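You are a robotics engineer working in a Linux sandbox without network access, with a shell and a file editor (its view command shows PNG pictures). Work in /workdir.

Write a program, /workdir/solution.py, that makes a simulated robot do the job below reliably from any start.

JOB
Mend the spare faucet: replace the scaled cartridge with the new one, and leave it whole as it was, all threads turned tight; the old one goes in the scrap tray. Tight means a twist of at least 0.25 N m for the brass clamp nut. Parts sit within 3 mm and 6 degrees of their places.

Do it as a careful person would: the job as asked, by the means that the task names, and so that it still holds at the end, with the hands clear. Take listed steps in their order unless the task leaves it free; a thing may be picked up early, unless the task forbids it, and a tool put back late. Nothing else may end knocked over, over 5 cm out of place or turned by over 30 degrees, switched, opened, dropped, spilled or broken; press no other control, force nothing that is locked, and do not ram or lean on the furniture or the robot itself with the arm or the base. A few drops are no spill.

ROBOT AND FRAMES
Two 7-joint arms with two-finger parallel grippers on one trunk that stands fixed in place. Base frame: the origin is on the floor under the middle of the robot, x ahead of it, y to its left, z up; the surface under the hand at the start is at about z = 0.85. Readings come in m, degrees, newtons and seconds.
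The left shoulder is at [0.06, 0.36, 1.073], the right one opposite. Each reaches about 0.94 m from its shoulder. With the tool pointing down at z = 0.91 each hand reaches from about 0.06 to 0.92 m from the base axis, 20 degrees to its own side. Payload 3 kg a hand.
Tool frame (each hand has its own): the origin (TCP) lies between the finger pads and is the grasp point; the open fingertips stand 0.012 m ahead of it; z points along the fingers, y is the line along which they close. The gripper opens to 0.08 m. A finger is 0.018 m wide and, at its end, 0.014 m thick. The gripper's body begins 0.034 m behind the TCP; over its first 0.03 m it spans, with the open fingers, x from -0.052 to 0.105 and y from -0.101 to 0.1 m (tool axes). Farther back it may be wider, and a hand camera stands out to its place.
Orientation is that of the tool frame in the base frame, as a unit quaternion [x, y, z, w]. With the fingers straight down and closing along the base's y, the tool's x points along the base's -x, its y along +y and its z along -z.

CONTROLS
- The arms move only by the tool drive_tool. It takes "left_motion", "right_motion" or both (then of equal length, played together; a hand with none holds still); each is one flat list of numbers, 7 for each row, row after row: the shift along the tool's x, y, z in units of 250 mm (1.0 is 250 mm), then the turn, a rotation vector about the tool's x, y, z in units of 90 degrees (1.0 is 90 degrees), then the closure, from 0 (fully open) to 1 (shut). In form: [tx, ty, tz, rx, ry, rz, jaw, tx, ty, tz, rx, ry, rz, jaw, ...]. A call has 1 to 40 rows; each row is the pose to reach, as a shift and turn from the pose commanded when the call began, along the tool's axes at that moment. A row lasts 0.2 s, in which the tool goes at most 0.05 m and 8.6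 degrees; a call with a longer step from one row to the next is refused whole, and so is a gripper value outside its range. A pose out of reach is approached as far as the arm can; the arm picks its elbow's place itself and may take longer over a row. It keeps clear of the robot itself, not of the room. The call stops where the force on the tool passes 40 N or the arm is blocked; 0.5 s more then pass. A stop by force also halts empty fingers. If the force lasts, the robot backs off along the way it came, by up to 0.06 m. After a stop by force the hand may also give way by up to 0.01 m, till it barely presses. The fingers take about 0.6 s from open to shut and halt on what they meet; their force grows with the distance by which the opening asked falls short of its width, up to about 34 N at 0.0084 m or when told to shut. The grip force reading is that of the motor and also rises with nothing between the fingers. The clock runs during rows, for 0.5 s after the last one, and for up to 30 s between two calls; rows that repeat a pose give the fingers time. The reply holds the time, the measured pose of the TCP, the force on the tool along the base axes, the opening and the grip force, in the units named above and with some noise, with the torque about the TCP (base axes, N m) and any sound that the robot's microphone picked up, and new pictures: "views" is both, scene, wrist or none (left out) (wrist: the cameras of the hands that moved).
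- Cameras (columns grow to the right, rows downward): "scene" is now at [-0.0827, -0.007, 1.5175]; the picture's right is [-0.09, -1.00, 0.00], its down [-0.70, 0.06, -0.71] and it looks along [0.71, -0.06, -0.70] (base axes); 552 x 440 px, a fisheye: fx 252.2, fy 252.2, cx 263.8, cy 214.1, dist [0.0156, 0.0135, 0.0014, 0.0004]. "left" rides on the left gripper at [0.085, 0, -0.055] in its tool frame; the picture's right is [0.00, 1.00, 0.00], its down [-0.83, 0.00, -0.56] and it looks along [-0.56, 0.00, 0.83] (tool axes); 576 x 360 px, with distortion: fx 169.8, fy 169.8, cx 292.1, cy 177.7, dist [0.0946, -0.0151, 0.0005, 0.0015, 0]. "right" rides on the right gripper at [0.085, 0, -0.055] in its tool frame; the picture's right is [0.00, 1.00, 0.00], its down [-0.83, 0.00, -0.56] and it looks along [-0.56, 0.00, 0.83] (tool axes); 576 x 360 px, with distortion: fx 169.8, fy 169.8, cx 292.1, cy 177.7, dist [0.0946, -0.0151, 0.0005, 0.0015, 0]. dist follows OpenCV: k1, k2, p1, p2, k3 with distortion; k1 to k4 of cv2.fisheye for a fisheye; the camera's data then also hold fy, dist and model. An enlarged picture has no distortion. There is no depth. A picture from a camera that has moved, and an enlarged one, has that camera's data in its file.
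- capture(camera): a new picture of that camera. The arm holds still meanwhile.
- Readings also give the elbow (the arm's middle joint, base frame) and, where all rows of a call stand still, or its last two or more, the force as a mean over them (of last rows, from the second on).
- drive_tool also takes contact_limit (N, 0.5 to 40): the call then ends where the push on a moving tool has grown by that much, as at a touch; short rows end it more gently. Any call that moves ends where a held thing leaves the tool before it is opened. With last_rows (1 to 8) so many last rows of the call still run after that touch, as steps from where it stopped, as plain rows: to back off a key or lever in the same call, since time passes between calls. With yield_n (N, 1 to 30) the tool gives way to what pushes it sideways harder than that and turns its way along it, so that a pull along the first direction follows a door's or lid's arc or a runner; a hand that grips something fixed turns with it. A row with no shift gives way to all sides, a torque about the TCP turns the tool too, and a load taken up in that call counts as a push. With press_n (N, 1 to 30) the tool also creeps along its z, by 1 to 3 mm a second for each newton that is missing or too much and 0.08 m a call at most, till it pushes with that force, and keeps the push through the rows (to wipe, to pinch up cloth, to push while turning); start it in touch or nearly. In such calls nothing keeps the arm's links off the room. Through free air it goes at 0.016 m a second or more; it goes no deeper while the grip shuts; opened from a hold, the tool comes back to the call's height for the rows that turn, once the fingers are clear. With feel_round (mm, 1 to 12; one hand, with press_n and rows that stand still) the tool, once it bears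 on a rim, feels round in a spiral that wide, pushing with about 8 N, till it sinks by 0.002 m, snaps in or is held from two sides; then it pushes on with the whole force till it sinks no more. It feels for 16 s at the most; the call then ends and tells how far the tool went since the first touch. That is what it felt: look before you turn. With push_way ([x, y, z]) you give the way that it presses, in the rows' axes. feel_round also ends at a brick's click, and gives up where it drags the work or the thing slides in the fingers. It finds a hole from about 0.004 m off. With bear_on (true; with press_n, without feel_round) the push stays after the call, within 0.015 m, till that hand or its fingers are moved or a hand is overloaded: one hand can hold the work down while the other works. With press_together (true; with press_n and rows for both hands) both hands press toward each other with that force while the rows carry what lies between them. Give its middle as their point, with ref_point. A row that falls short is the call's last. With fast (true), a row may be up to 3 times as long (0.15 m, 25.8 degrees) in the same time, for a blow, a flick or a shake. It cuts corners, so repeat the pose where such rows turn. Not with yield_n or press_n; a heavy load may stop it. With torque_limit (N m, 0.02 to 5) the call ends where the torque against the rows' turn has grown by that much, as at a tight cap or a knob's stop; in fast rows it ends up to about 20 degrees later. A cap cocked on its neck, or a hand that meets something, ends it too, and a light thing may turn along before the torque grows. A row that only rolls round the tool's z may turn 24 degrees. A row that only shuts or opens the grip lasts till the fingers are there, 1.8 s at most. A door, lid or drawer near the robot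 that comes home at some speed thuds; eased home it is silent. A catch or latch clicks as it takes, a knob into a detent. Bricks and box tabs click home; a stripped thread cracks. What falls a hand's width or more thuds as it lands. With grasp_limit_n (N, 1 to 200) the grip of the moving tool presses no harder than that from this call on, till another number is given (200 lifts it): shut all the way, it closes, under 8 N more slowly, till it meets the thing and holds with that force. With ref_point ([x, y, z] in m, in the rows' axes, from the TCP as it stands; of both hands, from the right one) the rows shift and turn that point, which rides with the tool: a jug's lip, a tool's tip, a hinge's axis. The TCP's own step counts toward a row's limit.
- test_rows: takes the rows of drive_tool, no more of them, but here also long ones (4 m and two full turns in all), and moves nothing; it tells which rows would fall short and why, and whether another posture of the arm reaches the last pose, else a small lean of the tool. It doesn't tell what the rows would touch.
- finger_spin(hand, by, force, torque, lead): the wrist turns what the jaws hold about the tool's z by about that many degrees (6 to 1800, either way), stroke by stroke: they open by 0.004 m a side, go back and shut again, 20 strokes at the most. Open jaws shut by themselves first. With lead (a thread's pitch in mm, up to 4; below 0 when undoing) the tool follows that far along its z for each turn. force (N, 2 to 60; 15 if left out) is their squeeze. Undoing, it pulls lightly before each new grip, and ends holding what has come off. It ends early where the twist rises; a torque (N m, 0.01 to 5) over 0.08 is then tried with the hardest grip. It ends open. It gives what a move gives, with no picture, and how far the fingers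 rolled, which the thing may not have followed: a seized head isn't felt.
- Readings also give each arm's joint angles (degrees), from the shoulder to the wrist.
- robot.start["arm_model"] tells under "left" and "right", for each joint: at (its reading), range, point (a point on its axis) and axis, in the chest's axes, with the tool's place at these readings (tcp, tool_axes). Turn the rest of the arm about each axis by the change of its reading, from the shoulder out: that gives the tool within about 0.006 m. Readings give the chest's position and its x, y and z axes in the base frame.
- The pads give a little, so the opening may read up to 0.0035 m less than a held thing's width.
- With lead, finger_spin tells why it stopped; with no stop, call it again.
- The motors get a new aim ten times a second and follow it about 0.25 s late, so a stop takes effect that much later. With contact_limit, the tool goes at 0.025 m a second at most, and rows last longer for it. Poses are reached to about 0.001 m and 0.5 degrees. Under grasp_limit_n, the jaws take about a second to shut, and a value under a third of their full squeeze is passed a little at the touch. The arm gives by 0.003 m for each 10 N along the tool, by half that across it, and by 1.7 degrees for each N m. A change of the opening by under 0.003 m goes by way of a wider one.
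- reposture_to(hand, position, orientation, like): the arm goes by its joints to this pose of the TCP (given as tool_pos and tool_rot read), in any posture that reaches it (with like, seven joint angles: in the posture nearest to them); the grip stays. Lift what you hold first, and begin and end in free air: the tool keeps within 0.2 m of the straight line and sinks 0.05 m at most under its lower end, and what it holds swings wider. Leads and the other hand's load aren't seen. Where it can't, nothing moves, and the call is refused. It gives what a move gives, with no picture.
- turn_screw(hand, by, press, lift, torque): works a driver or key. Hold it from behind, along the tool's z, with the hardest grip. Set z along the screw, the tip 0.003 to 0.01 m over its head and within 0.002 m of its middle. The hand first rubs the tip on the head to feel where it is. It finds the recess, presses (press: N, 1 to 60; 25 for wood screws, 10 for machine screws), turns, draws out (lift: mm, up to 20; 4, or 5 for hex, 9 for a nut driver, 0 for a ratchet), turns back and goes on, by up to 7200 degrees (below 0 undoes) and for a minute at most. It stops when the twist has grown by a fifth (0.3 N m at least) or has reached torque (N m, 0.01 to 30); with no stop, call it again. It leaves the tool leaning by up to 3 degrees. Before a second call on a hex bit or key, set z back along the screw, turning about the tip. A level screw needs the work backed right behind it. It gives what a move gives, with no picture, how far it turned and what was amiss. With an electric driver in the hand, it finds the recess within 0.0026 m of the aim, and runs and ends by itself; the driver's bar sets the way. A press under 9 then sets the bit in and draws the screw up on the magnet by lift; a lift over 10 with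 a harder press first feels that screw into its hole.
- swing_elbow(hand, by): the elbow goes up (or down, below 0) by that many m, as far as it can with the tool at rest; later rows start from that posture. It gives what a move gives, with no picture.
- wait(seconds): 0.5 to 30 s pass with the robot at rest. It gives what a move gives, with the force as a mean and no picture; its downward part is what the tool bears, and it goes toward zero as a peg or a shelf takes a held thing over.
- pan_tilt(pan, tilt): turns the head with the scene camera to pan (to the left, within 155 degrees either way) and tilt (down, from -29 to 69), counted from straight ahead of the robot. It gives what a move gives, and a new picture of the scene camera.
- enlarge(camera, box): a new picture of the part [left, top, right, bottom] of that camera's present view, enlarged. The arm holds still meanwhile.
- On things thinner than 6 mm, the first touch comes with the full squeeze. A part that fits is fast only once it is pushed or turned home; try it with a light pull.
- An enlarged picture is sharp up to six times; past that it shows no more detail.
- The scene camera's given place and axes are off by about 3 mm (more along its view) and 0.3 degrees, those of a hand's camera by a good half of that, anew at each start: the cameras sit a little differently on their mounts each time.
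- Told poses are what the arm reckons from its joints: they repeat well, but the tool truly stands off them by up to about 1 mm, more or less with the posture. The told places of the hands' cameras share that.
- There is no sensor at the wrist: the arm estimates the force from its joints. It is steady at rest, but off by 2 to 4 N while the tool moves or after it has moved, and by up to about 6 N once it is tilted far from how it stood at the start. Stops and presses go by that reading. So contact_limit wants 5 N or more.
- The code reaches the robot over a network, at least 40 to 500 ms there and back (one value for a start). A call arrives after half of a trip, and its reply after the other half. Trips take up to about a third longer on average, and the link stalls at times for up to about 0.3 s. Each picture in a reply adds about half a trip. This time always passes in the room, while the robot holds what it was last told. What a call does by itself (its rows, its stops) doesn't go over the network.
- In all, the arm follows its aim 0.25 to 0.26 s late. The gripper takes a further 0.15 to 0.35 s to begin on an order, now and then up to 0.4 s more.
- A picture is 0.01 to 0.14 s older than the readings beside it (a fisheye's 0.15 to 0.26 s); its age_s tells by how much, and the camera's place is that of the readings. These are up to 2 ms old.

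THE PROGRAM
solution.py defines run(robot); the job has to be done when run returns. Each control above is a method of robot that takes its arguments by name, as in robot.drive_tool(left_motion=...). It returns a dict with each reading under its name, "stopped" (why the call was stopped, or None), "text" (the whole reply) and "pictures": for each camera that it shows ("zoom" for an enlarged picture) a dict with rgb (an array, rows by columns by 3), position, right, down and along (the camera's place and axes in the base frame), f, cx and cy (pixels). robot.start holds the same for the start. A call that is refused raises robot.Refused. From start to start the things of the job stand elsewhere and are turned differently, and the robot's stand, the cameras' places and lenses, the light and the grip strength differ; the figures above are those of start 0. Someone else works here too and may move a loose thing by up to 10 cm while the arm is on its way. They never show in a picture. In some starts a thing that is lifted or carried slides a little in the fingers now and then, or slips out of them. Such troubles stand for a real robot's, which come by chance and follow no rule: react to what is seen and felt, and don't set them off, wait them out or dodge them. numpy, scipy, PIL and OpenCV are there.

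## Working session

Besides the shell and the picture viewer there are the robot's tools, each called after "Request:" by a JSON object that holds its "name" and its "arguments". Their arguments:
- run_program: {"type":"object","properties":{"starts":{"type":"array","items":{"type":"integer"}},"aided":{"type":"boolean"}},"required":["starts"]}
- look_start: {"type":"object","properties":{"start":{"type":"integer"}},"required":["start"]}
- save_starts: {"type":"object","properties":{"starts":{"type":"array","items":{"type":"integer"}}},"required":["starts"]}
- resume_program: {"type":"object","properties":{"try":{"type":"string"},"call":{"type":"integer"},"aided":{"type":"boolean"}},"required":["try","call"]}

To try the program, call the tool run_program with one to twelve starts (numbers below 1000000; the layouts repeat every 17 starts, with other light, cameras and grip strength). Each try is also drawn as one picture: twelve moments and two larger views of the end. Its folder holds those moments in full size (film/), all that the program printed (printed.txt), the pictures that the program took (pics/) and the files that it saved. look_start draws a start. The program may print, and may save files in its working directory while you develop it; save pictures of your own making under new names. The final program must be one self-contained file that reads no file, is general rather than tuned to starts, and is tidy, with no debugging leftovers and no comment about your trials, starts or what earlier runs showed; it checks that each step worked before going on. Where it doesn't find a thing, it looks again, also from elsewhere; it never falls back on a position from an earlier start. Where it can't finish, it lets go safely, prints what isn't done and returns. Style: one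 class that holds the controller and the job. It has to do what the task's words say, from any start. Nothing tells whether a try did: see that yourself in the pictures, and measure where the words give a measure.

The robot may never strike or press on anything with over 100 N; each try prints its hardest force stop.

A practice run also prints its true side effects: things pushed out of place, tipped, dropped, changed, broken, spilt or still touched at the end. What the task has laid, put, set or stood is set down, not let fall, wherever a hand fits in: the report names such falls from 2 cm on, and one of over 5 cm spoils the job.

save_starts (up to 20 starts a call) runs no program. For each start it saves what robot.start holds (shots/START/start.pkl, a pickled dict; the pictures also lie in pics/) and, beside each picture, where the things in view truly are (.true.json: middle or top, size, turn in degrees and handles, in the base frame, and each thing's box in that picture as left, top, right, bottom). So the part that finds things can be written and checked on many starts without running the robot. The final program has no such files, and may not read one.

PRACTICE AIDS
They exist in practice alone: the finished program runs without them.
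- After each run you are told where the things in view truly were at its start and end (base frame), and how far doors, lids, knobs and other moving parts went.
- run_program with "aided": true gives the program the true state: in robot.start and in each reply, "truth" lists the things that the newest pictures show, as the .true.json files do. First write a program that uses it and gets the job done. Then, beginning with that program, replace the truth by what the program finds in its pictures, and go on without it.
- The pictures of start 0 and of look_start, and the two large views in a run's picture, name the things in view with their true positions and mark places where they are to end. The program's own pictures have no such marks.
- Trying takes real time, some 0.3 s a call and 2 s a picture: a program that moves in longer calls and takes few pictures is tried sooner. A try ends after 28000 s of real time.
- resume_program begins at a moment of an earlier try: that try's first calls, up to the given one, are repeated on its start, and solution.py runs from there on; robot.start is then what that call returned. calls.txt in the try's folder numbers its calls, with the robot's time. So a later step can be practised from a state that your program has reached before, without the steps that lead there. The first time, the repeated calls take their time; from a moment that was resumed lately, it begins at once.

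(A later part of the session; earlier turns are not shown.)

```bash
cd /workdir; sed -n 1,450p src/c_class.py
```

```text
def grasps(name, pose):
    """The grips and tool poses that may suit a loose part, each with the angle by which the fingers close askew."""
    usual = Grip(UP * PARTS[name].hold, PARTS[name].width, tip=UP)
    yaws = heading(pose[0][:, 0 if name == LEVER else 2]) + np.arange(0, 360, 15)
    for grip, yaw, bank in product([usual] + SPARE_GRIPS[name], yaws, (0, -14, 14, -28, 28)):
        across = turn(UP, yaw) @ turn(LEFT, bank) @ AHEAD
        wanted = across @ pose[0]
        square = unit(wanted * [1, 1, 0] if grip.squeeze is None else np.multiply(grip.squeeze, wanted @ grip.squeeze))
        skew = np.degrees(np.arccos(min(square @ wanted, 1)))
        skew += 40 * (name == LEVER and abs(square[0]) > 0.53) * abs(square[0])
        if skew > 46:
            continue
        if skew < 10:
            across, skew = pose[0] @ square, 0
        down = unit(across * across[2] - UP)
        level = np.c_[np.cross(across, down), across, down]
        for tilt in range(-50, 36, 10 if skew else 5):
            yield grip, skew, (turn(across, -tilt) @ level, outward(pose, np.array(grip.point)) + UP * grip.rise)


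class FaucetRepair:
    """Controller and job. A step that goes wrong raises RuntimeError and is taken up again from what is seen."""

    def __init__(self, robot):
        self.robot = robot
        self.readings = dict(robot.start)
        self.lenses = dict(robot.start["pictures"])
        self.casts = {camera: colour_cast(picture) for camera, picture in self.lenses.items()}
        self.mounts = {hand: chain(invert(self.tool(hand)), camera_pose(self.lenses[hand])) for hand in SIDE}
        self.mount_errors = {hand: np.zeros(3) for hand in SIDE}
        chest = np.transpose(robot.start["chest axes"]), np.array(robot.start["chest position"])
        self.shoulders = {hand: outward(chest, np.array(robot.start["arm_model"][hand]["point"][0])) for hand in SIDE}
        self.aims = {hand: self.tool(hand) for hand in SIDE}
        self.openings = {hand: WIDEST for hand in SIDE}
        self.shapes = {name: build_shape(name) for name in SHAPES}
        self.mounted = []
        self.set_mounted([OLD, NUT, COVER, LEVER])
        self.places, self.last_seen, self.held = {}, {}, {}
        self.first_views = {}
        self.failed_grasps = []
        self.snapped = False
        self.convincing = PASSABLE
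        self.room = np.zeros(GRID.shape[:2])
        self.leaflet_gap = np.ones(GRID.shape[:2])

    # Moving

    def call(self, control, **arguments):
        reply = getattr(self.robot, control)(**arguments)
        self.readings.update(reply)
        self.snapped |= "heard: snap" in reply["text"]
        return reply

    def tool(self, hand):
        return (Rotation.from_quat(self.readings[f"{hand}_tool_rot"]).as_matrix(),
                np.array(self.readings[f"{hand}_tool_pos"], float))

    def rows(self, hand, poses):
        rows, previous = [], np.zeros(3)
        for pose in poses:
            rotation, shift = chain(invert(self.aims[hand]), pose)
            short_way = rotation_vector(rotation)
            previous = min(short_way, short_way - 360 * unit(short_way), key=lambda way: length(way - previous))
            rows += [*shift / 0.25, *previous / 90, 1 - self.openings[hand] / WIDEST]
        return {f"{hand}_motion": [float(value) for value in rows]}

    def drive(self, hand, poses, **options):
        """Play poses row by row. True if a contact or torque limit ended the move."""
        for first in range(0, len(poses), 40):
            batch = poses[first:first + 40]
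            stop = self.call("drive_tool", **self.rows(hand, batch), **options)["stopped"]
            rotation, position = self.tool(hand)
            short = length(batch[-1][1] - position) > 0.01
            if stop or short or "press_n" in options:
                self.aims[hand] = rotation, position
            elif length(rotation_vector(batch[-1][0].T @ rotation)) > 2:
                self.aims[hand] = rotation, batch[-1][1]
            else:
                self.aims[hand] = batch[-1]
            if hand in self.held and ("left the tool" in (stop or "") or self.readings[f"{hand}_width"] < 0.003):
                name = self.held.pop(hand).name
                self.last_seen[name] = position
                raise RuntimeError(f"the {name} slipped out of the fingers")
            if "press_n" in options or "asked" in (stop or ""):
                return True
            if stop or short:
                raise RuntimeError(stop or f"the {hand} hand fell short of its aim")
        return False

    def wrist_yaw(self, hand, pose):
        """A pose's yaw, counted so that it does not wrap within the wrist's range, and its offset from mid-range."""
        middle = heading(pose[1] - self.shoulders[hand]) - 45 * SIDE[hand]
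        offset = wrap(swing_and_yaw(pose[0])[1] - middle)
        return middle + offset, offset

    def line(self, hand, start, end, stride=0.04):
        """Poses along a straight move that turns the wrist the way its range allows."""
        swings = [swing_and_yaw(pose[0])[0] for pose in (start, end)]
        yaws = [self.wrist_yaw(hand, pose)[0] for pose in (start, end)]
        turning = abs(yaws[1] - yaws[0]) + length(swings[1] - swings[0])
        count = int(max(length(end[1] - start[1]) / stride, turning / 8.3)) + 1
        steps = np.linspace([*start[1], *swings[0], yaws[0]], [*end[1], *swings[1], yaws[1]], count + 1)[1:]
        return [(turn(step[3:6], 1) @ pointing_down(step[6]), step[:3]) for step in steps]

    def move(self, hand, pose, stride=0.04, **options):
        return self.drive(hand, self.line(hand, self.aims[hand], pose, stride), **options)

    def settle(self, hand, pose):
        """Move to a pose in free air, and once more if the readings show the tool off it."""
        self.move(hand, pose, 0.015)
        if length(self.tool(hand)[1] - pose[1]) > 0.0012:
            self.drive(hand, [pose])
            self.aims[hand] = self.tool(hand)
            self.move(hand, pose)

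    def roll(self, hand, degrees, rise=0.0, preload=0.0, **options):
        """Turn the downward hand anticlockwise on the spot while it rises."""
        rotation, position = self.aims[hand]
        shares = np.linspace(0, 1, int(abs(degrees) / 23) + 2)[1:]
        poses = [(rotation @ turn(UP, -degrees * share), position + UP * (preload + rise * share)) for share in shares]
        return self.drive(hand, [(rotation, position + UP * preload)] * (preload != 0) + poses, **options)

    def wrist_play(self, hand):
        """How far the downward hand can still turn clockwise (below zero) and anticlockwise."""
        limits = np.add(self.robot.start["arm_model"][hand]["range"][6], (18, -18))
        return np.sort(SIDE[hand] * (limits - self.readings[f"{hand}_joint angles"][6]))

    def set_opening(self, hand, width):
        self.openings[hand] = min(width, WIDEST)
        self.drive(hand, [self.aims[hand]])

    def pass_over(self, hand, pose):
        """Go to a pose, as low as is safe over whatever stands in between."""
        steps = [self.aims[hand]] + self.line(hand, self.aims[hand], pose, 0.03)
        lifts = np.pad([self.lift_needed(hand, step) for step in steps], 1)
        route = steps[:1] + [raised(step, lifts[i:i + 3].max()) for i, step in enumerate(steps)] + [pose]
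        self.drive(hand, [row for start, end in zip(route, route[1:]) for row in self.line(hand, start, end)])

    def rest(self, hand):
        if length(self.aims[hand][1] - REST[hand]) > 0.02:
            self.pass_over(hand, (pointing_down(-45 * SIDE[hand]), np.array(REST[hand])))

    def travel(self, hand, pose):
        """Go to a pose with the other arm out of the way; an empty arm that has got twisted is straightened first."""
        self.rest(OTHER[hand])
        if hand not in self.held and np.abs(self.readings[f"{hand}_joint angles"])[[2, 4]].max() > 55:
            self.rest(hand)
            self.call("reposture_to", hand=hand, position=self.readings[f"{hand}_tool_pos"],
                      orientation=self.readings[f"{hand}_tool_rot"], like=self.robot.start[f"{hand}_joint angles"])
            self.aims[hand] = self.tool(hand)
        self.pass_over(hand, pose)

    def back_off(self, hand):
        self.move(hand, withdrawn(self.aims[hand], STANDOFF), 0.018)

    # Planning

    def set_mounted(self, names):
        self.mounted = names
        self.shapes[BODY] = build_shape(BODY, *names)

    def home(self, name):
        return raised(self.places[BODY], PARTS[name].home)

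    def wrist(self, hand, pose):
        """Where the wrist lies on the tool's axis, and the offset from there to the end of the forearm."""
        centre = withdrawn(pose, 0.207)[1]
        return centre, 0.088 * unit(np.cross(pose[0][:, 2], np.cross(self.shoulders[hand] - centre, pose[0][:, 2])))

    def reaches(self, hand, pose):
        """Whether an arm gets to a pose without flipping its wrist or coming near the other arm."""
        centre, offset = self.wrist(hand, pose)
        pointing_away = pose[0][:, 2] @ unit((pose[1] - self.shoulders[hand]) * [1, 1, 0])
        return (0.27 < length(centre + offset - self.shoulders[hand]) < 0.7 and pointing_away < 0.5
                and SIDE[hand] * centre[1] > -0.28 and length((centre - self.shoulders[OTHER[hand]])[:2]) > 0.36
                and abs(self.wrist_yaw(hand, pose)[1]) < 148)

    def hand_points(self, hand, pose, opening=None, loaded=True):
        """Points on the gripper and on what it holds."""
        finger = FINGER + LEFT * (opening or max(self.openings[hand], self.readings[f"{hand}_width"])) / 2
        points = [finger, finger * [1, -1, 1], HAND]
        if loaded and hand in self.held:
            points.append(outward(self.held[hand].pose, self.shapes[self.held[hand].name].points[::3]))
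        return outward(pose, np.vstack(points))

    def clearance(self, hand, pose, opening=None, ignore=None):
        """Least distance of the hand, its load and its wrist from the things whose places are known."""
        points = self.hand_points(hand, pose, opening)
        centre, offset = self.wrist(hand, pose)
        joints = np.array([centre + turn(pose[0][:, 2], angle) @ offset for angle in (-40, 0, 40)]
                          + [centre, withdrawn(pose, 0.14)[1]])
        radii = np.r_[np.zeros(len(points)), np.full(len(joints), 0.06)]
        points = np.vstack([points, joints])
        gaps = [distance_to(self.shapes[name], place, points) for name, place in self.places.items() if name != ignore]
        gaps.append(0.85 * on_grid(self.leaflet_gap, points) + 0.5 * (points[:, 2] - COUNTER) + (points[:, 2] > 1.18))
        return (np.min(gaps, axis=0) - radii).min()

    def lift_needed(self, hand, pose):
        """How far over a pose the hand and its load pass clear of everything on the counter."""
        least = max(COUNTER + HEADROOM - self.hand_points(hand, pose)[:, 2].min(), 0)
        lift = max(COUNTER + 0.3 - pose[1][2], 0)
        while lift > least and (gap := self.clearance(hand, raised(pose, lift)) - 0.018) > 0.002:
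            lift = max(lift - gap, least)
        return lift

    def lowest_fit(self, hand, pose, opening, floor, beyond):
        """By how much a pose has to be raised for the fingers to clear a floor, and the gripper what lies beyond."""
        heights = self.hand_points(hand, pose, opening, loaded=False)[:, 2]
        return max(0, floor + 0.003 - heights[:2 * len(FINGER)].min(), beyond + 0.005 - heights[2 * len(FINGER):].min())

    def clutter(self, hand, pose, opening):
        """How deep the gripper dips to the height of plates and the like where the counter is not bare."""
        points = self.hand_points(hand, pose, opening, loaded=False)
        dips = np.maximum(COUNTER + 0.026 - points[:, 2], 0) * (on_grid(self.room, points) == 0)
        return dips[2 * len(FINGER):].max() + 0.05 * dips.max()

    def try_grasp(self, name, hand, grip, skew, tool, spare):
        """A grasp worked out against the part and all that stands round it; None if it does not fit."""
        shape, pose = self.shapes[name], self.places[name]
        surface = outward(pose, np.vstack([shape.points, shape.spots]))
        floor = surface[:, 2].min()
        lift = self.lowest_fit(hand, tool, grip.width + spare, floor, np.clip(floor, COUNTER, COUNTER + 0.008))
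        tool = raised(tool, lift)
        x, y, z = inward(tool, surface).T
        width = 2 * abs(y[(abs(x) < 0.0105) & (z < 0.013)]).max(initial=grip.width / 2)
        opening = min(width + spare, WIDEST)
        if (lift > 0.011 or width > (WIDEST - 0.009 if skew else grip.width + 0.003)
                or distance_to(shape, pose, outward(tool, HAND)).min() < 0.004):
            return None
        gap = 1
        for way in (tool, withdrawn(tool, STANDOFF / 2), withdrawn(tool, STANDOFF),
                    raised(withdrawn(tool, STANDOFF), 0.05)):
            gap = min(gap, self.clearance(hand, way, opening, name) - 0.002 * (hand == "right"))
            if gap < 0.002 or not self.reaches(hand, way):
                return None
        failures = sum(length(tool[1] - other[1]) < 0.012 and abs(tool[0][:, 1] @ other[0][:, 1]) > 0.95
                       for other in self.failed_grasps)
        risk = (4000 * max(0.012 - gap, 0) + 3000 * self.clutter(hand, tool, opening) + 1000 * (0.02 - spare)
                + 15000 * max(lift - 0.007, 0) + 0.02 * abs(self.wrist_yaw(hand, tool)[1]) + 150 * failures)
        return Record(cost=risk, hand=hand, tool=tool, opening=opening, width=None if skew else grip.width)

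    def plan_grasp(self, name, hands):
        """How to take a loose part so that it can be stood upright soonest; None if no hand gets at it."""
        rotation, options = self.places[name][0], []
        for grip, skew, tool in grasps(name, self.places[name]):
            tip = (UP if grip.tip is None or name == OLD or skew else rotation @ grip.tip) @ tool[0]
            upending = np.degrees(np.arctan2(-tip[0], -tip[2]))
            cost = (max(grip.cost, 250 * (skew > 0)) + 2 * skew + 0.3 * lean(-tool[0][:, 2])
                    + max(upending - 35, -55 - upending, 0) / 2 + abs(upending) / 2
                    + 8 * (name == LEVER) * length(tool[0][:, 1] - rotation[:, 1]) ** 0.5)
            options += [(cost + 40 * rank, hand, grip, skew, tool, spare)
                        for rank, hand in enumerate(hands) for spare in (0.02, 0.012)]
        best = None
        for cost, *option in sorted(options, key=itemgetter(0)):
            if best and cost > best.cost:
                break
            plan = self.try_grasp(name, *option)
            if plan and (best is None or cost + plan.cost < best.cost):
                best = plan
                best.cost += cost
        return best

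    def way_out(self, hand):
        """The pose a little way off from which the hand and its load can rise most freely."""
        rotation, position = self.aims[hand]

        def freedom(shift):
            steps = [shift / 2] + [shift + UP * height for height in np.arange(0, 0.1, 0.015)]
            return min(0.004, *(self.clearance(hand, (rotation, position + step)) for step in steps))

        asides = [way * out + UP * up for out, up in ((0.015, 0.025), (0.04, 0.012)) for way in circle(8)]
        return rotation, position + max([UP * 0.03] + asides * bool(position[2] < COUNTER + 0.09), key=freedom)

    def backwards(self, hand):
        """Whether the hand holds the lever upright, but with its handle toward the camera."""
        rotation = self.held[hand].pose[0]
        return self.held[hand].name == LEVER and rotation[0, 0] > 0 and lean(-rotation[:, 2]) < 30

    def carrying(self, hand, yaw, slant=0):
        """Tool orientation near a yaw at which the held part stands upright, or short of that by the slant."""
        axis = pointing_down(yaw) @ self.held[hand].pose[0][:, 2]
        return righting(axis, slant) @ pointing_down(yaw)

    def standing(self, hand, rotation, spot):
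        """Tool pose at which the held part touches a level surface with its axis over the spot."""
        held = self.held[hand]
        pose = chain((rotation, np.zeros(3)), held.pose)
        lowest = outward(pose, self.shapes[held.name].points)[:, 2].min()
        return rotation, spot - outward(pose, UP * PARTS[held.name].hold) * [1, 1, 0] - UP * lowest

    def plan_set_down(self, hand, spots, slants, on_counter=True):
        """The first of the slants and spots, with a yaw, at which the held part can be let go; else None."""
        opening = self.readings[f"{hand}_width"] + 0.022
        wanted = self.wrist_yaw(hand, self.aims[hand])[0] + 180 * self.backwards(hand)
        yaws = sorted(range(-240, 241, 20), key=lambda yaw: abs(yaw - wanted))[:18]
        for slant in slants:
            trial = self.standing(hand, self.carrying(hand, 0, slant), np.zeros(3))
            if self.lowest_fit(hand, trial, opening, -0.0025, -0.0015) > 0:
                continue
            for margin, spot, yaw in product((0.016, 0.006), spots, yaws):
                tool = self.standing(hand, self.carrying(hand, yaw, slant), spot)
                if not all(self.reaches(hand, way) for way in (tool, raised(tool, 0.1), withdrawn(tool, STANDOFF))):
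                    continue
                points = self.hand_points(hand, tool, opening)
                if on_counter and on_grid(self.room, points[points[:, 2] < COUNTER + 0.026]).min() < margin / 2:
                    continue
                if all(self.clearance(hand, way, opening) > margin
                       for way in (tool, raised(tool, 0.04), raised(tool, 0.08), withdrawn(tool, STANDOFF))):
                    return spot, yaw, slant
        return None

    def free_spots(self, hands, goal, wanted):
        """Spots of bare counter that the hands reach; first those near the goal that have the room wanted."""
        room = self.room.copy()
        for name in set(self.places) & set(PARTS):
            room = np.minimum(room, distance_to(self.shapes[name], self.places[name], GRID + UP * 0.02) - 0.015)
        usable = ((room > 0.026) & (GRID[..., 0] < self.places[BODY][1][0]))[::3, ::3]
        spots, room = GRID[::3, ::3][usable], room[::3, ::3][usable]
        order = np.argsort(length(spots - goal) - 6 * np.minimum(room, wanted))
        return [spot for spot in spots[order] if all(0.36 < length((spot - self.shoulders[hand])[:2]) < 0.73
                                                     for hand in hands)][:150]

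    def viewpoints(self, hand, target):
        """Clear tool poses from which the hand's camera sees a point, the closest first."""
        around = target + 0.025 * circle(6)
        present = swing_and_yaw(self.aims[hand][0])[1]
        for (distance, tilt), step in product(((0.175, 0), (0.22, 0), (0.3, 0), (0.28, 20)), range(1, 13)):
            rotation = pointing_down(present + 30 * (step // 2) * (-1) ** step, tilt)
            eye = target - distance * rotation @ self.mounts[hand][0][:, 2]
            tool = rotation, eye - rotation @ self.mounts[hand][1]
            faucet = self.places[BODY]
            if (self.reaches(hand, tool) and self.clearance(hand, tool, WIDEST) > 0.02
                    and exposed(self.shapes[BODY], inward(faucet, around), inward(faucet, eye)).mean() > 0.6):
                yield tool

    # Seeing

    def look(self, camera, target, half):
        """An enlarged view that takes in half (m) to each side of a point."""
        lens = self.lenses[camera]
        seen = inward(chain(self.tool(camera), self.mounts[camera]) if camera in SIDE else camera_pose(lens), target)
        angles = np.arctan2(seen[:2], seen[2]) + np.arctan(half / length(seen)) * np.array([[-1], [1]])
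        corners = (lens["cx"], lens["cy"]) + lens["f"] * np.tan(angles.clip(-1.2, 1.2))
        box = corners.clip(0, lens["rgb"].shape[1::-1]).astype(int).ravel().tolist()
        picture = self.call("enlarge", camera=camera, box=box)["pictures"]["zoom"]
        if camera not in SIDE:
            return make_view(picture, camera_pose(picture)[1], self.casts[camera])
        tool = chain(camera_pose(picture), invert(self.mounts[camera]))
        edge = self.readings[f"{camera}_width"] / 2
        blocks = [((0, side * (edge + y), z), size) for side in (-1, 1)
                  for y, z, size in ((0.007, 0, (0.011, 0.009, 0.013)), (0.018, -0.024, (0.013, 0.012, 0.012)))]
        gripper = Record(drums=[], bars=[((np.eye(3), np.array(middle)), np.array(size))
                                         for middle, size in blocks + [((0, 0, -0.07), (0.021, 0.1, 0.036))]])
        view = make_view(picture, camera_pose(picture)[1] + tool[0] @ self.mount_errors[camera], self.casts[camera],
                         [(gripper, tool)])
        view.tool = tool
        return view

    def overview(self, lookout):
        """The counter as the head and, from above, the left hand see it."""
        self.openings["left"] = WIDEST
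        self.travel("left", (pointing_down(0, -15), np.array(lookout)))
        middle = np.array([0.57, (lookout[1] + LOOKOUTS[0][1]) / 2, COUNTER])
        way = unit(middle - self.lenses["scene"]["position"])
        self.lenses.update(self.call("pan_tilt", pan=round(heading(way)), tilt=round(lean(way) - 90))["pictures"])
        views = [self.look("scene", middle, 0.44), self.look("left", [lookout[0] + 0.03, lookout[1], COUNTER], 0.34)]
        self.first_views.setdefault(lookout, views)
        return views

    def find_faucet(self):
        """Locate the faucet on its stand, and map the bare counter and the leaflet round it."""
        for lookout in LOOKOUTS:
            head, above = self.overview(lookout)
            for middle, yaw in dark_slabs(head):
                tool = pointing_down(0), middle + [-0.06, 0, 0.28]
                if not self.reaches("left", tool):
                    continue
                self.travel("left", tool)
                view = self.look("left", middle + UP * 0.09, 0.12)
                turns = [turn(UP, yaw + flip + step) for flip in (0, 180) for step in (-6, -3, 0, 3, 6)]
                offset = np.multiply(SHAPES[BODY]["bars"][0][0], [0.001, 0.001, 0])
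                mark, pose = search([view], self.shapes[BODY], [(way, middle - way @ offset) for way in turns],
                                    0.04, (0.01, 0.01, 0.003, 0, 0, 5), pitch=0.003)
                if mark > PASSABLE:
                    self.places[BODY] = pose[0], np.r_[pose[1][:2], COUNTER]
                    self.room = room_within(bare_counter(head) & bare_counter(above))
                    self.leaflet_gap = gap_to_leaflet(head, pose[1][0] + 0.05)
                    return
        raise RuntimeError("the faucet is not to be seen")

    def find_tray(self, hands=tuple(SIDE)):
        """Locate the scrap tray from above, searching the counter for it if it is not where it was."""
        sightings = (red_tray(view, 0.02) for lookout in LOOKOUTS for view in self.overview(lookout))
        for guesses in ([self.places.pop(TRAY, None)], sightings):
            for _, middle in filter(None, guesses):
                for hand in hands:
                    way = unit((middle - self.shoulders[hand]) * [1, 1, 0])
                    tool = pointing_down(heading(way)), middle - 0.05 * way + UP * 0.2
                    if not self.reaches(hand, tool):
                        continue
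                    self.openings[hand] = WIDEST
                    self.travel(hand, tool)
                    pose = red_tray(self.look(hand, middle, 0.15), 0.024)
                    if pose:
                        self.places[TRAY] = pose
                        return
        raise RuntimeError("the scrap tray is not to be seen")

    def calibrate(self):
        """Find how far the left camera sits off its told place, and how well it sees, from all round the faucet."""
        top = self.home(LEVER)[1] + UP * 0.02
        spout = heading(self.places[BODY][0][:, 0])
        self.travel("left", (pointing_down(spout), top + UP * STANDOFF))
        views = [self.look("left", top, 0.042)]
        for end in (0, 1):
            self.roll("left", self.wrist_play("left")[end] + (20, -20)[end])
            views.append(self.look("left", top, 0.042))
        self.face(spout)
        self.move("left", (pointing_down(spout), top + UP * 0.005), 0.02)
        views.append(self.look("left", top - UP * 0.01, 0.042))
        self.back_off("left")
        for radius in (0.014, 0.002):
            poses = [raised(self.places[BODY], height) for height in (-0.004, 0, 0.004)]
            fits = [search([view], self.shapes[BODY], poses, radius, (0.005, 0.005, 0.005, 0, 0, 4)) for view in views]
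            rows, gaps = [], []
            for view, (_, pose) in zip(views, fits):
                ray = unit(top - view.eye)
                trust = np.eye(3) - 0.7 * np.outer(ray, ray)
                rows.append(trust @ np.c_[AHEAD, LEFT, -view.tool[0]])
                gaps.append(trust @ (pose[1] - self.places[BODY][1]))
            rows, gaps = np.vstack(rows), np.concatenate(gaps)
            change = np.linalg.lstsq(rows, gaps, rcond=None)[0]
            self.places[BODY] = fits[0][1][0], self.places[BODY][1] + np.r_[change[:2], 0]
            self.mount_errors["left"] += change[2:]
            for view in views:
                view.eye = view.eye + view.tool[0] @ change[2:]
        marks = [mark for mark, _ in fits]
        if min(marks) < PASSABLE or abs(rows @ change - gaps).max() > 0.001:
            self.mount_errors["left"][:] = 0
            raise RuntimeError("the views of the faucet do not agree")
        self.convincing = np.clip(0.66 * np.median(marks), PASSABLE, 0.5)

    def face(self, yaw):
        """Roll the left hand on the spot to a yaw."""
        aim = self.aims["left"]
        self.roll("left", self.wrist_yaw("left", (pointing_down(yaw), aim[1]))[0] - self.wrist_yaw("left", aim)[0])

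    def fit_faucet(self, views, shape):
        return search(views, shape, [self.places[BODY]], 0.012, (0.005, 0.005, 0, 0, 0, 4), tries=3)
```

```bash
cd /workdir; sed -n 451,892p src/c_class.py; cat src/dev.py; cat exp/drop.py
```

```text
    def inspect(self, name):
        """Look at the top of the faucet from two sides: the named part's pose if it sits straight on it, else None."""
        below = [other for other in self.mounted if other != name]
        beneath, shape = build_shape(BODY, *below), self.shapes[name]
        for _ in range(2):
            spout = heading(self.places[BODY][0][:, 0])
            target = self.home(name)[1] + UP * PARTS[name].hold
            self.openings["left"] = WIDEST
            self.travel("left", (pointing_down(spout), target + UP * (STANDOFF + 0.01)))
            views = [self.look("left", target, 0.045)]
            self.face(spout - 100 * np.sign(self.wrist_yaw("left", self.aims["left"])[1]))
            views.append(self.look("left", target, 0.045))
            self.face(spout)
            whole, faucet = max(self.fit_faucet(views, beneath), self.fit_faucet(views, build_shape(BODY, *below, name)),
                                key=itemgetter(0))
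            if whole > self.convincing:
                self.places[BODY] = faucet
            for view in views:
                view.screens.append((beneath, self.places[BODY]))
            home = self.home(name)
            poses = [(turn(UP, yaw) @ home[0], home[1] + UP * height) for height in np.arange(0, 0.036, 0.0025)
                     for yaw in (range(-30, 31, 6) if name == LEVER else [0])]
            mark, pose = search(views, shape, poses, 0.006, (0.003, 0.003, 0.003, 5, 5, 5 * (name == LEVER)))
            if mark < self.convincing + 0.1:
                centred = home[0], home[1] - home[0] @ (PARTS[name].middle * [1, 1, 0])
                askew = hunt(views, name, shape, centred, 180, disc(0.036, 0.006, np.arange(-0.012, 0.055, 0.006)))
                mark, pose = askew if askew[0] > mark + 0.05 else (mark, pose)
            if max(whole, mark) > self.convincing:
                straight = mark > self.convincing and lean(pose[0][:, 2]) < 8 and length((pose[1] - home[1])[:2]) < 0.004
                straight = straight and (name != LEVER or pose[0][:, 0] @ home[0][:, 0] > 0.8)
                self.set_mounted(below + [name] if straight else below)
                if mark > self.convincing and not straight:
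                    self.places[name] = pose
                return pose if straight else None
            self.find_faucet()
        raise RuntimeError("the top of the faucet does not look as it should")

    def in_hand(self, hand):
        """Measure how the held part sits between the fingers. False if the picture does not tell."""
        held, shape = self.held[hand], self.shapes[self.held[hand].name]
        view = self.look(hand, outward(chain(self.tool(hand), held.pose), UP * PARTS[held.name].hold), 0.042)
        expected = chain(view.tool, held.pose)
        mark, pose = search([view], shape, [expected], 0.005, (0.004, 0.004, 0.002, 1, 1 + 7 * (held.name == LEVER), 8),
                            view.tool[0][:, [0, 2, 1]], levels=(-0.003, 0, 0.003))
        if mark < self.convincing + 0.1:
            slid = hunt([view], held.name, shape, expected, 36, disc(0.018, 0.006, np.arange(-3, 3) * 0.006))
            mark, pose = slid if slid[0] > max(mark, self.convincing) + 0.08 else (mark, pose)
        if mark > self.convincing:
            held.pose = chain(invert(view.tool), pose)
        return mark > self.convincing

    def confirm(self, hand, name):
        """Check from where the hand is that a loose part lies at its known place, and correct that place."""
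        known = self.places.pop(name)
        self.last_seen[name] = outward(known, PARTS[name].middle)
        view = self.look(hand, self.last_seen[name], 0.048)
        view.screens += [(self.shapes[other], place) for other, place in self.places.items()]
        poses = [(turn(UP, yaw) @ known[0], known[1]) for yaw in (-6, 0, 6)]
        mark, pose = search([view], self.shapes[name], poses, 0.014,
                            (0.005, 0.005, 0.003 * (hand == "right"), 1, 1, 6))
        if mark > self.convincing - 0.1:
            self.places[name] = pose
        return name in self.places

    def examine(self, name, spot):
        """Look closely round a spot from two sides for a part that may lie any way up; gives (agreement, pose)."""
        target = np.r_[spot[:2], COUNTER + 0.024]
        for hand in SIDE:
            tools = list(self.viewpoints(hand, target))
            second = next((tool for tool in tools if tool[0][:, 1] @ tools[0][0][:, 1] < 0.6), None)
            if second:
                self.openings[hand], views = WIDEST, []
                for tool in (tools[0], second):
                    self.travel(hand, tool)
                    views.append(self.look(hand, target, 0.07))
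                    views[-1].screens += [(self.shapes[other], place) for other, place in self.places.items()]
                return hunt(views, name, self.shapes[name], (np.eye(3), target - PARTS[name].middle), 180,
                            disc(0.045, 0.006, np.arange(-4, 6) * 0.006))
        return 0, None

    def suspects(self, name, lookout):
        """Spots where the part's colour shows, or where the counter has changed since it was first seen."""
        evidence = 0
        for view, first in zip(self.overview(lookout), self.first_views[lookout]):
            now, shown = seen_from_above(view, view.tones, 0.018)
            change = now - seen_from_above(first, first.tones, 0.018)[0]
            signs = np.clip(length((change - np.median(change[shown], axis=0)) * [1, 2]) / 0.15 - 0.5, 0, 1)
            if PARTS[name].colour != PLAIN:
                signs = 0.3 * signs + 2 * seen_from_above(view, view.colours == PARTS[name].colour, 0.018)[0]
            for other in set(self.places) & set(PARTS):
                shown &= distance_to(self.shapes[other], self.places[other], GRID + UP * 0.018) > 0.022
            for height in np.arange(0.1, 0.18, 0.01):
                ray = unit(self.places[BODY][1] + UP * height - view.eye)
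                shown &= length(np.cross(GRID + UP * 0.018 - view.eye, ray)) > 0.03
            evidence = evidence + cv2.GaussianBlur((signs * shown).astype(np.float32), (0, 0), 3.5)
        behind, beside, _ = np.moveaxis(GRID - self.places[BODY][1], -1, 0)
        workplace = (behind > -0.38) & (behind < 0.15) & (beside > -0.55) & (beside < 0.3 - 0.6 * behind)
        return peaks(evidence * workplace * (self.leaflet_gap > -0.02), 0.15, 0.05, 4)

    def find(self, name):
        """Find a loose part, wherever on the counter it has got to."""
        sightings, tried = [(0, None)], []
        for lookout in LOOKOUTS:
            for spot in self.suspects(name, lookout) + [self.last_seen.get(name)] * (name in self.last_seen):
                if all(length((spot - other)[:2]) > 0.03 for other in tried) and sightings[-1][0] < self.convincing + 0.08:
                    tried.append(spot)
                    sightings.append(self.examine(name, spot))
            mark, pose = max(sightings, key=itemgetter(0))
            if mark > self.convincing + (0.03 if lookout != LOOKOUTS[-1] else -0.08):
                self.places[name] = pose
                return
        raise RuntimeError(f"the {name} is nowhere to be seen")

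    # Handling

    def grip(self, hand, name, pose, width):
        """Close on a part at a pose and check by the opening that it is held; a skewed grip has no set width."""
        opening = self.openings[hand]
        self.set_opening(hand, 0)
        least, most = (width - 0.004, width + 0.003) if width else (0.004, opening - 0.004)
        if not least < self.readings[f"{hand}_width"] < most:
            self.set_opening(hand, opening)
            raise RuntimeError(f"the fingers did not close on the {name}")
        self.held[hand] = Record(name=name, width=width, pose=chain(invert(self.tool(hand)), pose))

    def release(self, hand):
        """Open the fingers a little; gives the pose in which the part was left."""
        pose = chain(self.tool(hand), self.held.pop(hand).pose)
        self.set_opening(hand, self.readings[f"{hand}_width"] + 0.018)
        return pose

    def approach(self, hand, tool):
        """Bring the open fingers round a part, ready to stop at a touch."""
        self.settle(hand, withdrawn(tool, 0.04))
        if self.move(hand, tool, 0.004, contact_limit=8) and length(self.tool(hand)[1] - tool[1]) > 0.003:
            raise RuntimeError("the fingers met something on their way in")

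    def pick(self, name, hands):
        """Take a loose part up with the first of the hands that suits; gives that hand."""
        if name not in self.places:
            self.find(name)
        plan, planned = self.plan_grasp(name, hands), self.places[name]
        if plan is None:
            del self.places[name]
            raise RuntimeError(f"no hand can get at the {name}")
        hand, tool = plan.hand, plan.tool
        self.openings[hand] = plan.opening
        self.travel(hand, withdrawn(tool, STANDOFF))
        if not self.confirm(hand, name):
            raise RuntimeError(f"the {name} is no longer where it was")
        pose = self.places.pop(name)
        change = chain(pose, invert(planned))
        position = np.r_[outward(change, tool[1])[:2], tool[1][2]]
        self.failed_grasps.append(tool)
        self.approach(hand, (turn(UP, heading(change[0][:, 0])) @ tool[0], position))
        self.grip(hand, name, pose, plan.width)
        if self.move(hand, self.way_out(hand), 0.005, contact_limit=12):
            self.move(hand, (self.aims[hand][0], position), 0.005, contact_limit=12)
            self.release(hand)
            raise RuntimeError(f"the {name} is caught on something")
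        self.failed_grasps.clear()
        self.in_hand(hand)
        return hand

    def lower(self, hand, spot, yaw, slant):
        """Set the held part on a spot by touch, let go, and check that it stayed there."""
        name = self.held[hand].name
        self.travel(hand, raised(self.standing(hand, self.carrying(hand, yaw, slant), spot), HEADROOM))
        measured = self.in_hand(hand)
        tool = self.standing(hand, self.carrying(hand, yaw, slant), spot)
        if measured and self.move(hand, raised(tool, 0.014), 0.005, contact_limit=10):
            self.room = np.minimum(self.room, length(GRID - spot) - 0.03).clip(0)
            raise RuntimeError(f"something is in the way of the {name}")
        fingers = self.hand_points(hand, tool, loaded=False)[:, 2].min() - spot[2]
        if not self.move(hand, raised(tool, -0.012 - fingers), 0.002, contact_limit=5):
            raise RuntimeError(f"the {name} did not touch down")
        self.places[name] = self.release(hand)
        self.back_off(hand)
        self.confirm(hand, name)

    def set_down(self, hand, next_hand="left"):
        """Put the held part on bare counter within reach of the next hand, as near upright as the grip allows."""
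        held = self.held[hand]
        slants = (0, 8, 16, 100) if held.name in (OLD, NEW) else (0, 10, 20, 30, 38, 44, 90, 100, 110, 180)
        spots = self.free_spots({hand, next_hand}, self.places[BODY if next_hand == "left" else TRAY][1],
                                0.045 if lean(-held.pose[0][:, 2]) < 20 else 0.08)
        plan = self.plan_set_down(hand, spots, slants)
        if plan is None:
            raise RuntimeError(f"there is no room to set the {held.name} down")
        self.lower(hand, *plan)

    def let_go(self, hand):
        """Lower the held part straight down until it bears on something, and leave it there."""
        name, depth = self.held[hand].name, self.hand_points(hand, self.aims[hand])[:, 2].min() - DEEPEST
        if self.move(hand, raised(self.aims[hand], -depth - 0.005), 0.002, contact_limit=6):
            self.last_seen[name] = self.release(hand)[1]
            self.back_off(hand)

    def fetch(self, name):
        """Get a part into the left hand, gripped from above: off the faucet, or by way of the counter if need be."""
        seated = None if name in self.places else self.inspect(name)
        if seated:
            return self.pull_off(name, seated)
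        for _ in range(6):
            hand = self.pick(name, ["left", "right"])
            held = self.held[hand]
            square = held.width == PARTS[name].width and lean(-held.pose[0][:, 2]) < 15
            if hand == "left" and square and not self.backwards(hand):
                return
            self.set_down(hand)
        raise RuntimeError(f"the {name} cannot be brought upright")

    def pull_off(self, name, seated):
        """Grip the part on top of the faucet and draw it off, undoing its thread if it has one."""
        part = PARTS[name]
        yaw = heading((seated if name == LEVER else self.places[BODY])[0][:, 0])
        self.openings["left"] = part.width + 0.02
        self.approach("left", (pointing_down(yaw), outward(seated, UP * part.hold)))
        if name == NUT:
            self.unscrew(seated)
        else:
            self.grip("left", name, seated, part.width)
            if self.move("left", raised(self.aims["left"], 0.012), 0.003, contact_limit=14):
                self.release("left")
                raise RuntimeError(f"the {name} does not come off")
        self.set_mounted(self.mounted[:-1])
        self.move("left", (self.aims["left"][0], self.home(NEW)[1] + UP * (0.085 + part.hold)), 0.012)
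        self.in_hand("left")

    def regrip_nut(self, height, end):
        """With open fingers, roll to one end of the wrist's range and grip the nut at a height over its seat."""
        nut = raised(self.home(NUT), height)
        self.roll("left", self.wrist_play("left")[end])
        self.settle("left", (pointing_down(swing_and_yaw(self.aims["left"][0])[1]), nut[1] + UP * PARTS[NUT].hold))
        self.grip("left", NUT, nut, PARTS[NUT].width)

    def unscrew(self, seated):
        """Undo the nut stroke by stroke under a light pull; ends holding it just clear of its thread."""
        height = max(seated[1][2] - self.home(NUT)[1][2], 0)
        for _ in range(10):
            self.regrip_nut(height, 0)
            stroke = self.wrist_play("left")[1]
            self.roll("left", stroke, THREAD_PITCH * stroke / 360, preload=0.0012,
                      torque_limit=0.45 if height > 0.001 else 1.2)
            height += THREAD_PITCH * (stroke - self.wrist_play("left")[1]) / 360 * (height < THREAD_LENGTH)
            if height > THREAD_LENGTH - 0.0004 and not self.move("left", raised(self.aims["left"], 0.012), 0.002,
                                                                 contact_limit=8):
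                return
            self.release("left")
        raise RuntimeError("the clamp nut does not come off its thread")

    def insert(self, name):
        """Lower the held part onto the faucet and push it home; the nut is left on the mouth of its thread."""
        rest = THREAD_LENGTH * (name == NUT)
        for _ in range(3):
            yaw = heading(self.places[BODY][0][:, 0])
            top = self.home(name)[1] + UP * PARTS[name].entry
< truncated lines 259-262 >
...ere it was")
            self.places[BODY] = faucet
            if not self.in_hand("left"):
                raise RuntimeError(f"the {name} is not seen between the fingers")
            held = self.held["left"].pose
            rotation = self.carrying("left", yaw)
            if name == LEVER:
                rotation = turn(UP, heading(faucet[0][:, 0]) - heading(rotation @ held[0][:, 0])) @ rotation
            tool = rotation, self.home(name)[1] + UP * rest - rotation @ held[1]
            self.settle("left", raised(tool, PARTS[name].entry - rest + 0.008))
            self.snapped = False
            self.move("left", raised(tool, -0.003), 0.002, contact_limit=6)
            if self.tool("left")[1][2] > tool[1][2] + 0.007:
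                self.drive("left", [self.aims["left"]], press_n=10, feel_round=3)
            if self.tool("left")[1][2] < tool[1][2] + 0.007:
                if name != NUT:
                    self.push(tool[1][2])
                if name in (NEW, NUT) or self.snapped:
                    self.release("left")
                    self.set_mounted(self.mounted + [name])
                    return
            self.move("left", raised(self.aims["left"], 0.05), 0.012)
        raise RuntimeError(f"the {name} does not go on")

    def push(self, level):
        """Press the held part down to just beyond a height of the tool, then ease off."""
        self.move("left", raised(self.aims["left"], level - 0.004 - self.aims["left"][1][2]), 0.0015, contact_limit=14)
        self.move("left", raised(self.aims["left"], self.tool("left")[1][2] - self.aims["left"][1][2]))

    def tighten(self, slack):
        """Turn the held nut on in short steps; gives the greatest twist that both the torque and the arm's give show."""
        twists = []
        while len(twists) < 8 and max(twists, default=0) < 2 * TIGHT:
            self.roll("left", -4)
            give = heading((self.tool("left")[0] @ self.aims["left"][0].T)[:, 0])
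            twists.append(min(self.readings["left_ft_torque"][2] - slack, give / WRIST_GIVE))
        return max(twists)

    def screw_down(self):
        """Run the nut down its thread stroke by stroke until it seats and takes more than the twist asked for."""
        height = THREAD_LENGTH
        for _ in range(10):
            slack = self.readings["left_ft_torque"][2]
            self.regrip_nut(height, 1)
            stroke = self.wrist_play("left")[0] + 30
            sink, before = min(-THREAD_PITCH * stroke / 360, height), self.wrist_play("left")[1]
            seated = self.roll("left", stroke, -sink, preload=-0.001, torque_limit=0.3)
            height = max(height - THREAD_PITCH * (self.wrist_play("left")[1] - before) / 360, 0)
            twist = self.tighten(slack) if seated and height < THREAD_PITCH else 0
            self.release("left")
            if twist > 1.4 * TIGHT:
                print(f"The clamp nut took a twist of {twist:.2f} N m.")
                return
        raise RuntimeError("the clamp nut does not get tight")

    def in_tray(self, name):
        if name not in self.places:
            self.find(name)
        middle = inward(self.places[TRAY], outward(self.places[name], PARTS[name].middle))
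        return (abs(middle) < (0.07, 0.05, 0.04)).all()

    def plan_tray(self, hand):
        spots = outward(self.places[TRAY], np.array(sorted(lattice((-45, 45), (-30, 30), (4, 4)), key=length)))
        return self.plan_set_down(hand, spots, (0, 100), on_counter=False)

    def free_hands(self, put_away):
        """After trouble: get clear of the work and put away whatever is still held."""
        for hand in SIDE:
            if hand in self.held and self.held[hand].name in self.mounted:
                self.release(hand)
            if self.lift_needed(hand, self.aims[hand]) > 0.02:
                clear = self.way_out(hand) if hand in self.held else withdrawn(self.aims[hand], STANDOFF)
                if self.reaches(hand, clear):
                    self.move(hand, clear, 0.012)
            if hand in self.held:
                put_away(hand)

    # The job: each step gives True once the pictures show that it is done.

    def survey(self, name):
        """Find the faucet, the tray and the spare, and stand the spare up while the counter is still clear."""
        if not self.mount_errors["left"].any():
            self.find_faucet()
            self.calibrate()
            for lookout in LOOKOUTS[1:]:
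                self.overview(lookout)
        if TRAY not in self.places:
            self.find_tray()
        if name not in self.places:
            self.find(name)
        if lean(self.places[name][0][:, 2]) < 15:
            return True
        self.set_down(self.pick(name, ["left", "right"]))
        return False

    def take_off(self, name):
        self.fetch(name)
        self.set_down("left")
        if name not in self.places:
            self.find(name)
        return True

    def scrap(self, name):
        """Set the part down in the tray, passing it over the counter to the hand that reaches there."""
        if TRAY not in self.places:
            self.find_tray()
        hands = sorted(SIDE, key=lambda side: length(self.shoulders[side] - self.places[TRAY][1]))
        hand, seated = "left", None if name in self.places else self.inspect(name)
        if seated:
            self.pull_off(name, seated)
        elif self.in_tray(name) and not self.plan_grasp(name, hands):
            return True
        else:
            hand = self.pick(name, hands)
        plan = self.plan_tray(hand)
        if plan is None:
            self.set_down(hand, OTHER[hand])
            return False
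        self.lower(hand, *plan)
        self.find_tray([hand, OTHER[hand]])
        return self.in_tray(name)

    def is_home(self, name):
        pose = self.inspect(name)
        if pose is None:
            return False
        rotation, shift = chain(invert(self.home(name)), pose)
        return length(shift) < 0.002 and length(rotation_vector(rotation) * [1, 1, name == LEVER]) < 4

    def put_on(self, name):
        self.fetch(name)
        self.insert(name)
        if name == NUT:
            self.screw_down()
        self.back_off("left")
        return self.is_home(name)

    def persist(self, step, name):
        """Repeat a step until it is done, clearing the hands after each mishap."""
        for _ in range(12):
            try:
                if step(name):
                    return
            except RuntimeError as trouble:
                print(f"{trouble}; taking the step up again")
                self.recover()
        raise RuntimeError("too many attempts")

    def recover(self):
        for put_away in (self.set_down, self.set_down, self.set_down, self.let_go):
            try:
                self.free_hands(put_away)
            except RuntimeError as trouble:
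                print(trouble)
            if not self.held:
                return
        raise RuntimeError("the hands cannot be freed")

    def run(self):
        steps = [("find", self.survey, NEW)]
        steps += [("take off", self.take_off, name) for name in (LEVER, COVER, NUT)]
        steps += [("scrap", self.scrap, OLD)]
        steps += [("fit", self.put_on, name) for name in (NEW, NUT, COVER, LEVER)]
        try:
            while steps:
                self.persist(*steps[0][1:])
                steps.pop(0)
        except Exception as trouble:
            print(f"Stopped: {trouble}. Not done: " + ", ".join(f"{verb} the {name}" for verb, _, name in steps))
        try:
            self.recover()
            for hand in SIDE:
                self.rest(hand)
        except (RuntimeError, self.robot.Refused) as trouble:
            print(f"The hands are not clear: {trouble}")
        if not steps:
            print("The faucet is mended.")


def run(robot):
    FaucetRepair(robot).run()


# ---- development wrapper (logging only) ----
import contextlib, traceback, pickle, time, sys
np.set_printoptions(precision=1, suppress=True, linewidth=200)
TN={LEVER:'faucet lever',COVER:'chrome cover',NUT:'brass clamp nut',OLD:'scaled cartridge',NEW:'cartridge',BODY:'faucet body'}
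def fp(p):
    return f'{p[1]*1e3} lean {lean(p[0][:,2]):.1f}@{heading(p[0][:,2]):.0f} x@{heading(p[0][:,0]):.1f}'
def fa(a):
    if isinstance(a,tuple) and len(a)==2 and getattr(a[0],'shape',0)==(3,3): return fp(a)
    if isinstance(a,(tuple,list)): return '('+', '.join(fa(x) for x in a[:4])+')'
    if isinstance(a,np.ndarray): return str(a*1e3)
    if isinstance(a,Record): return ' '.join(f'{k}={fa(v)}' for k,v in vars(a).items())
    if isinstance(a,float): return f'{a:.4g}'
    return str(a)
class Dev(FaucetRepair):
    def __init__(s,robot):
        s.depth=0; s.truth={}; s.views=[]; s.fits=[]; s.n=0; s.touched=set()
        super().__init__(robot)
    def log(s,*a): print(f"{s.readings['time_s']:6.1f}",' '*s.depth,*a)
    def call(s,control,**k):
        s.touched|={TN[h.name] for h in s.held.values()}
        o=super().call(control,**k); s.n+=1
        for t in o.get('truth') or []:
            p=s.truth.get(t['name']); s.truth[t['name']]=t
            if p and 'centre' in t and length(np.subtract(p['centre'],t['centre']))>.004 and t['name'] not in s.touched: s.log('MOVED',t['name'],p['centre'],p['tilt'],'->',t['centre'],t['tilt'])
            if t['name'] not in [TN[h.name] for h in s.held.values()]: s.touched.discard(t['name'])
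        s.touched|={TN[h.name] for h in s.held.values()}
        h='right' if 'right_motion' in k or k.get('hand')=='right' else 'left'
        if control not in('enlarge','pan_tilt','wait','test_rows'):
            sw,yw=swing_and_yaw(s.tool(h)[0])
            s.log('.',s.n,control[:5],h[0],len(k.get(h+'_motion',[]))//7,{a:b for a,b in k.items() if 'motion' not in a} or '',s.tool(h)[1]*1e3,f'y{yw:.1f} t{length(sw):.1f}','F',o[h+'_contact_force'],'Tz',o[h+'_ft_torque'][2],'w',o[h+'_width'],o[h+'_gripper_force'],'j',[round(j) for j in o[h+'_joint angles']],(o['stopped'] or '')[:110],*[l for l in o['text'].split('\n') if 'heard' in l or 'short' in l])
        if control=='enlarge': s.pic=o['pictures']['zoom']
        return o
    def look(s,camera,target,half):
        v=super().look(camera,target,half); v.id=len(s.views)
        s.views.append(dict(pic=s.pic,eye=v.eye,cast=s.casts[camera],cam=camera,tool=getattr(v,'tool',None),screens=v.screens,truth=dict(s.truth),by=sys._getframe(1).f_code.co_name,t=s.readings['time_s']))
        return v
    def persist(s,*a):
        try: return super().persist(*a)
        except Exception:
            for l in traceback.format_exc().split('\n')[-12:]: s.log('TB',l)
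            raise
    def tr(s,name):
        t=s.truth.get(TN.get(name))
        return f"  TRUE {np.array(t['centre'])*1e3} tilt {t['tilt']} yaw {t['yaw']} z {t['foot_top_z']}" if t else ''
def traced(name):
    inner=getattr(FaucetRepair,name)
    def f(s,*a,**k):
        quiet=name in('tighten','suspects','plan_grasp','plan_set_down','is_home','in_hand','confirm','release','grip')
        if not quiet: s.log('>',name,*[fa(x) for x in a])
        s.depth+=1; t0=time.process_time()
        try: r=inner(s,*a,**k)
        finally: s.depth-=1
        part=[x for x in a if isinstance(x,str) and x in TN]
        extra=fp((s.held[a[0]].pose[0]*[[-1],[1],[-1]],s.held[a[0]].pose[1])) if name=='in_hand' else s.mount_errors['left']*1e3 if name=='calibrate' else ''
        s.log('<',name,*part,fa(r) if r is not None else '',extra,f'cpu {time.process_time()-t0:.1f}',s.tr(part[0]) if part else '')
        return r
    setattr(Dev,name,f)
for _n in 'survey take_off scrap put_on find_faucet find_tray calibrate inspect in_hand confirm examine suspects find pick lower set_down pull_off unscrew insert screw_down tighten plan_grasp plan_set_down free_hands is_home hand_over'.split():
    if hasattr(FaucetRepair,_n): traced(_n)
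_search=search
def search(views,shape,poses,radius,*a,**k):
    r=_search(views,shape,poses,radius,*a,**k)
    DEV.fits.append(dict(views=[v.id for v in views],eyes=[v.eye for v in views],shape=shape,pose=r[1],mark=r[0],args=(poses,radius,a,k)))
    DEV.log(f'fit#{len(DEV.fits)-1} v{[v.id for v in views]} {r[0]:.2f}',fp(r[1]))
    return r
_hunt=hunt
def hunt(views,name,shape,*a):
    global search
    keep=search; search=_search
    try: r=_hunt(views,name,shape,*a)
    finally: search=keep
    DEV.fits.append(dict(views=[v.id for v in views],eyes=[v.eye for v in views],shape=shape,pose=r[1],mark=r[0],args=None))
    DEV.log(f'hunt#{len(DEV.fits)-1} v{[v.id for v in views]} {r[0]:.2f}',fp(r[1]))
    return r
def job(x): x.run()
def run(robot):
    global DEV
    DEV=x=Dev(robot)
    with open('log.txt','w') as f, contextlib.redirect_stdout(f):
        try: job(x)
        except Exception: print('CRASH',traceback.format_exc())
    pickle.dump(dict(views=x.views,fits=x.fits,room=x.room,leaflet=x.leaflet_gap,places=x.places),open('rec.pkl','wb'))
    print('\n'.join(l[:110] for l in open('log.txt').read().split('\n') if l and not l[:6].strip().replace('.','').isdigit())[-500:])

# practice only: let go of the load once per step, somewhere on its way, to exercise the recovery
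def job(x):
    rng=np.random.default_rng(int(abs(sum(x.robot.start['left_tool_pos']))*1e4)+int(x.lenses['scene']['f']*100))
    armed=[0]; inner=x.travel
    def travel(hand,pose):
        if armed[0] and hand in x.held:
            armed[0]-=1
            steps=[x.aims[hand]]+x.line(hand,x.aims[hand],pose,0.01)
            p=steps[rng.integers(len(steps))]
            p=(turn(turn(UP,rng.uniform(0,360))@AHEAD,rng.uniform(0,20))@p[0],p[1])
            if not x.reaches(hand,raised(p,.05)): p=steps[len(steps)//2]
            inner(hand,raised(p,x.lift_needed(hand,p)))
            x.log('INJECT',x.held[hand].name)
            a=x.aims[hand]; w=x.readings[f'{hand}_width']+0.012
            b=(a[0],a[1]+turn(UP,rng.uniform(0,360))@AHEAD*0.012+UP*0.01)
            x.openings[hand]=w; x.call('drive_tool',**x.rows(hand,[a,b,b]));x.aims[hand]=b
            x.move(hand,raised(b,0.04))
            x.set_opening(hand,0); x.set_opening(hand,0)
        inner(hand,pose)
    x.travel=travel
    inner_recover=x.recover; count=[0]
    def recover():
        count[0]+=1; inner_recover()
        if count[0]>4: count[0]=-9; raise ValueError('given up')
    x.recover=recover
    x.persist(x.survey,NEW)
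    for step,name in [(x.take_off,n) for n in (LEVER,COVER,NUT)]+[(x.scrap,OLD)]+[(x.put_on,n) for n in (NEW,NUT,COVER,LEVER)]:
        armed[0]=1; count[0]=0; t=x.readings['time_s']
        try:
            x.persist(step,name); x.log('RESULT ok',name,round(x.readings['time_s']-t))
        except Exception as e:
            x.log('RESULT FAIL',name,e); FAILS.append(f'{name}: {e}')
            try: x.recover()
            except Exception: break
    for h in SIDE: x.rest(h)
FAILS=[]
_run=run
def run(robot):
    with contextlib.redirect_stdout(None): _run(robot)
    print(FAILS)
```

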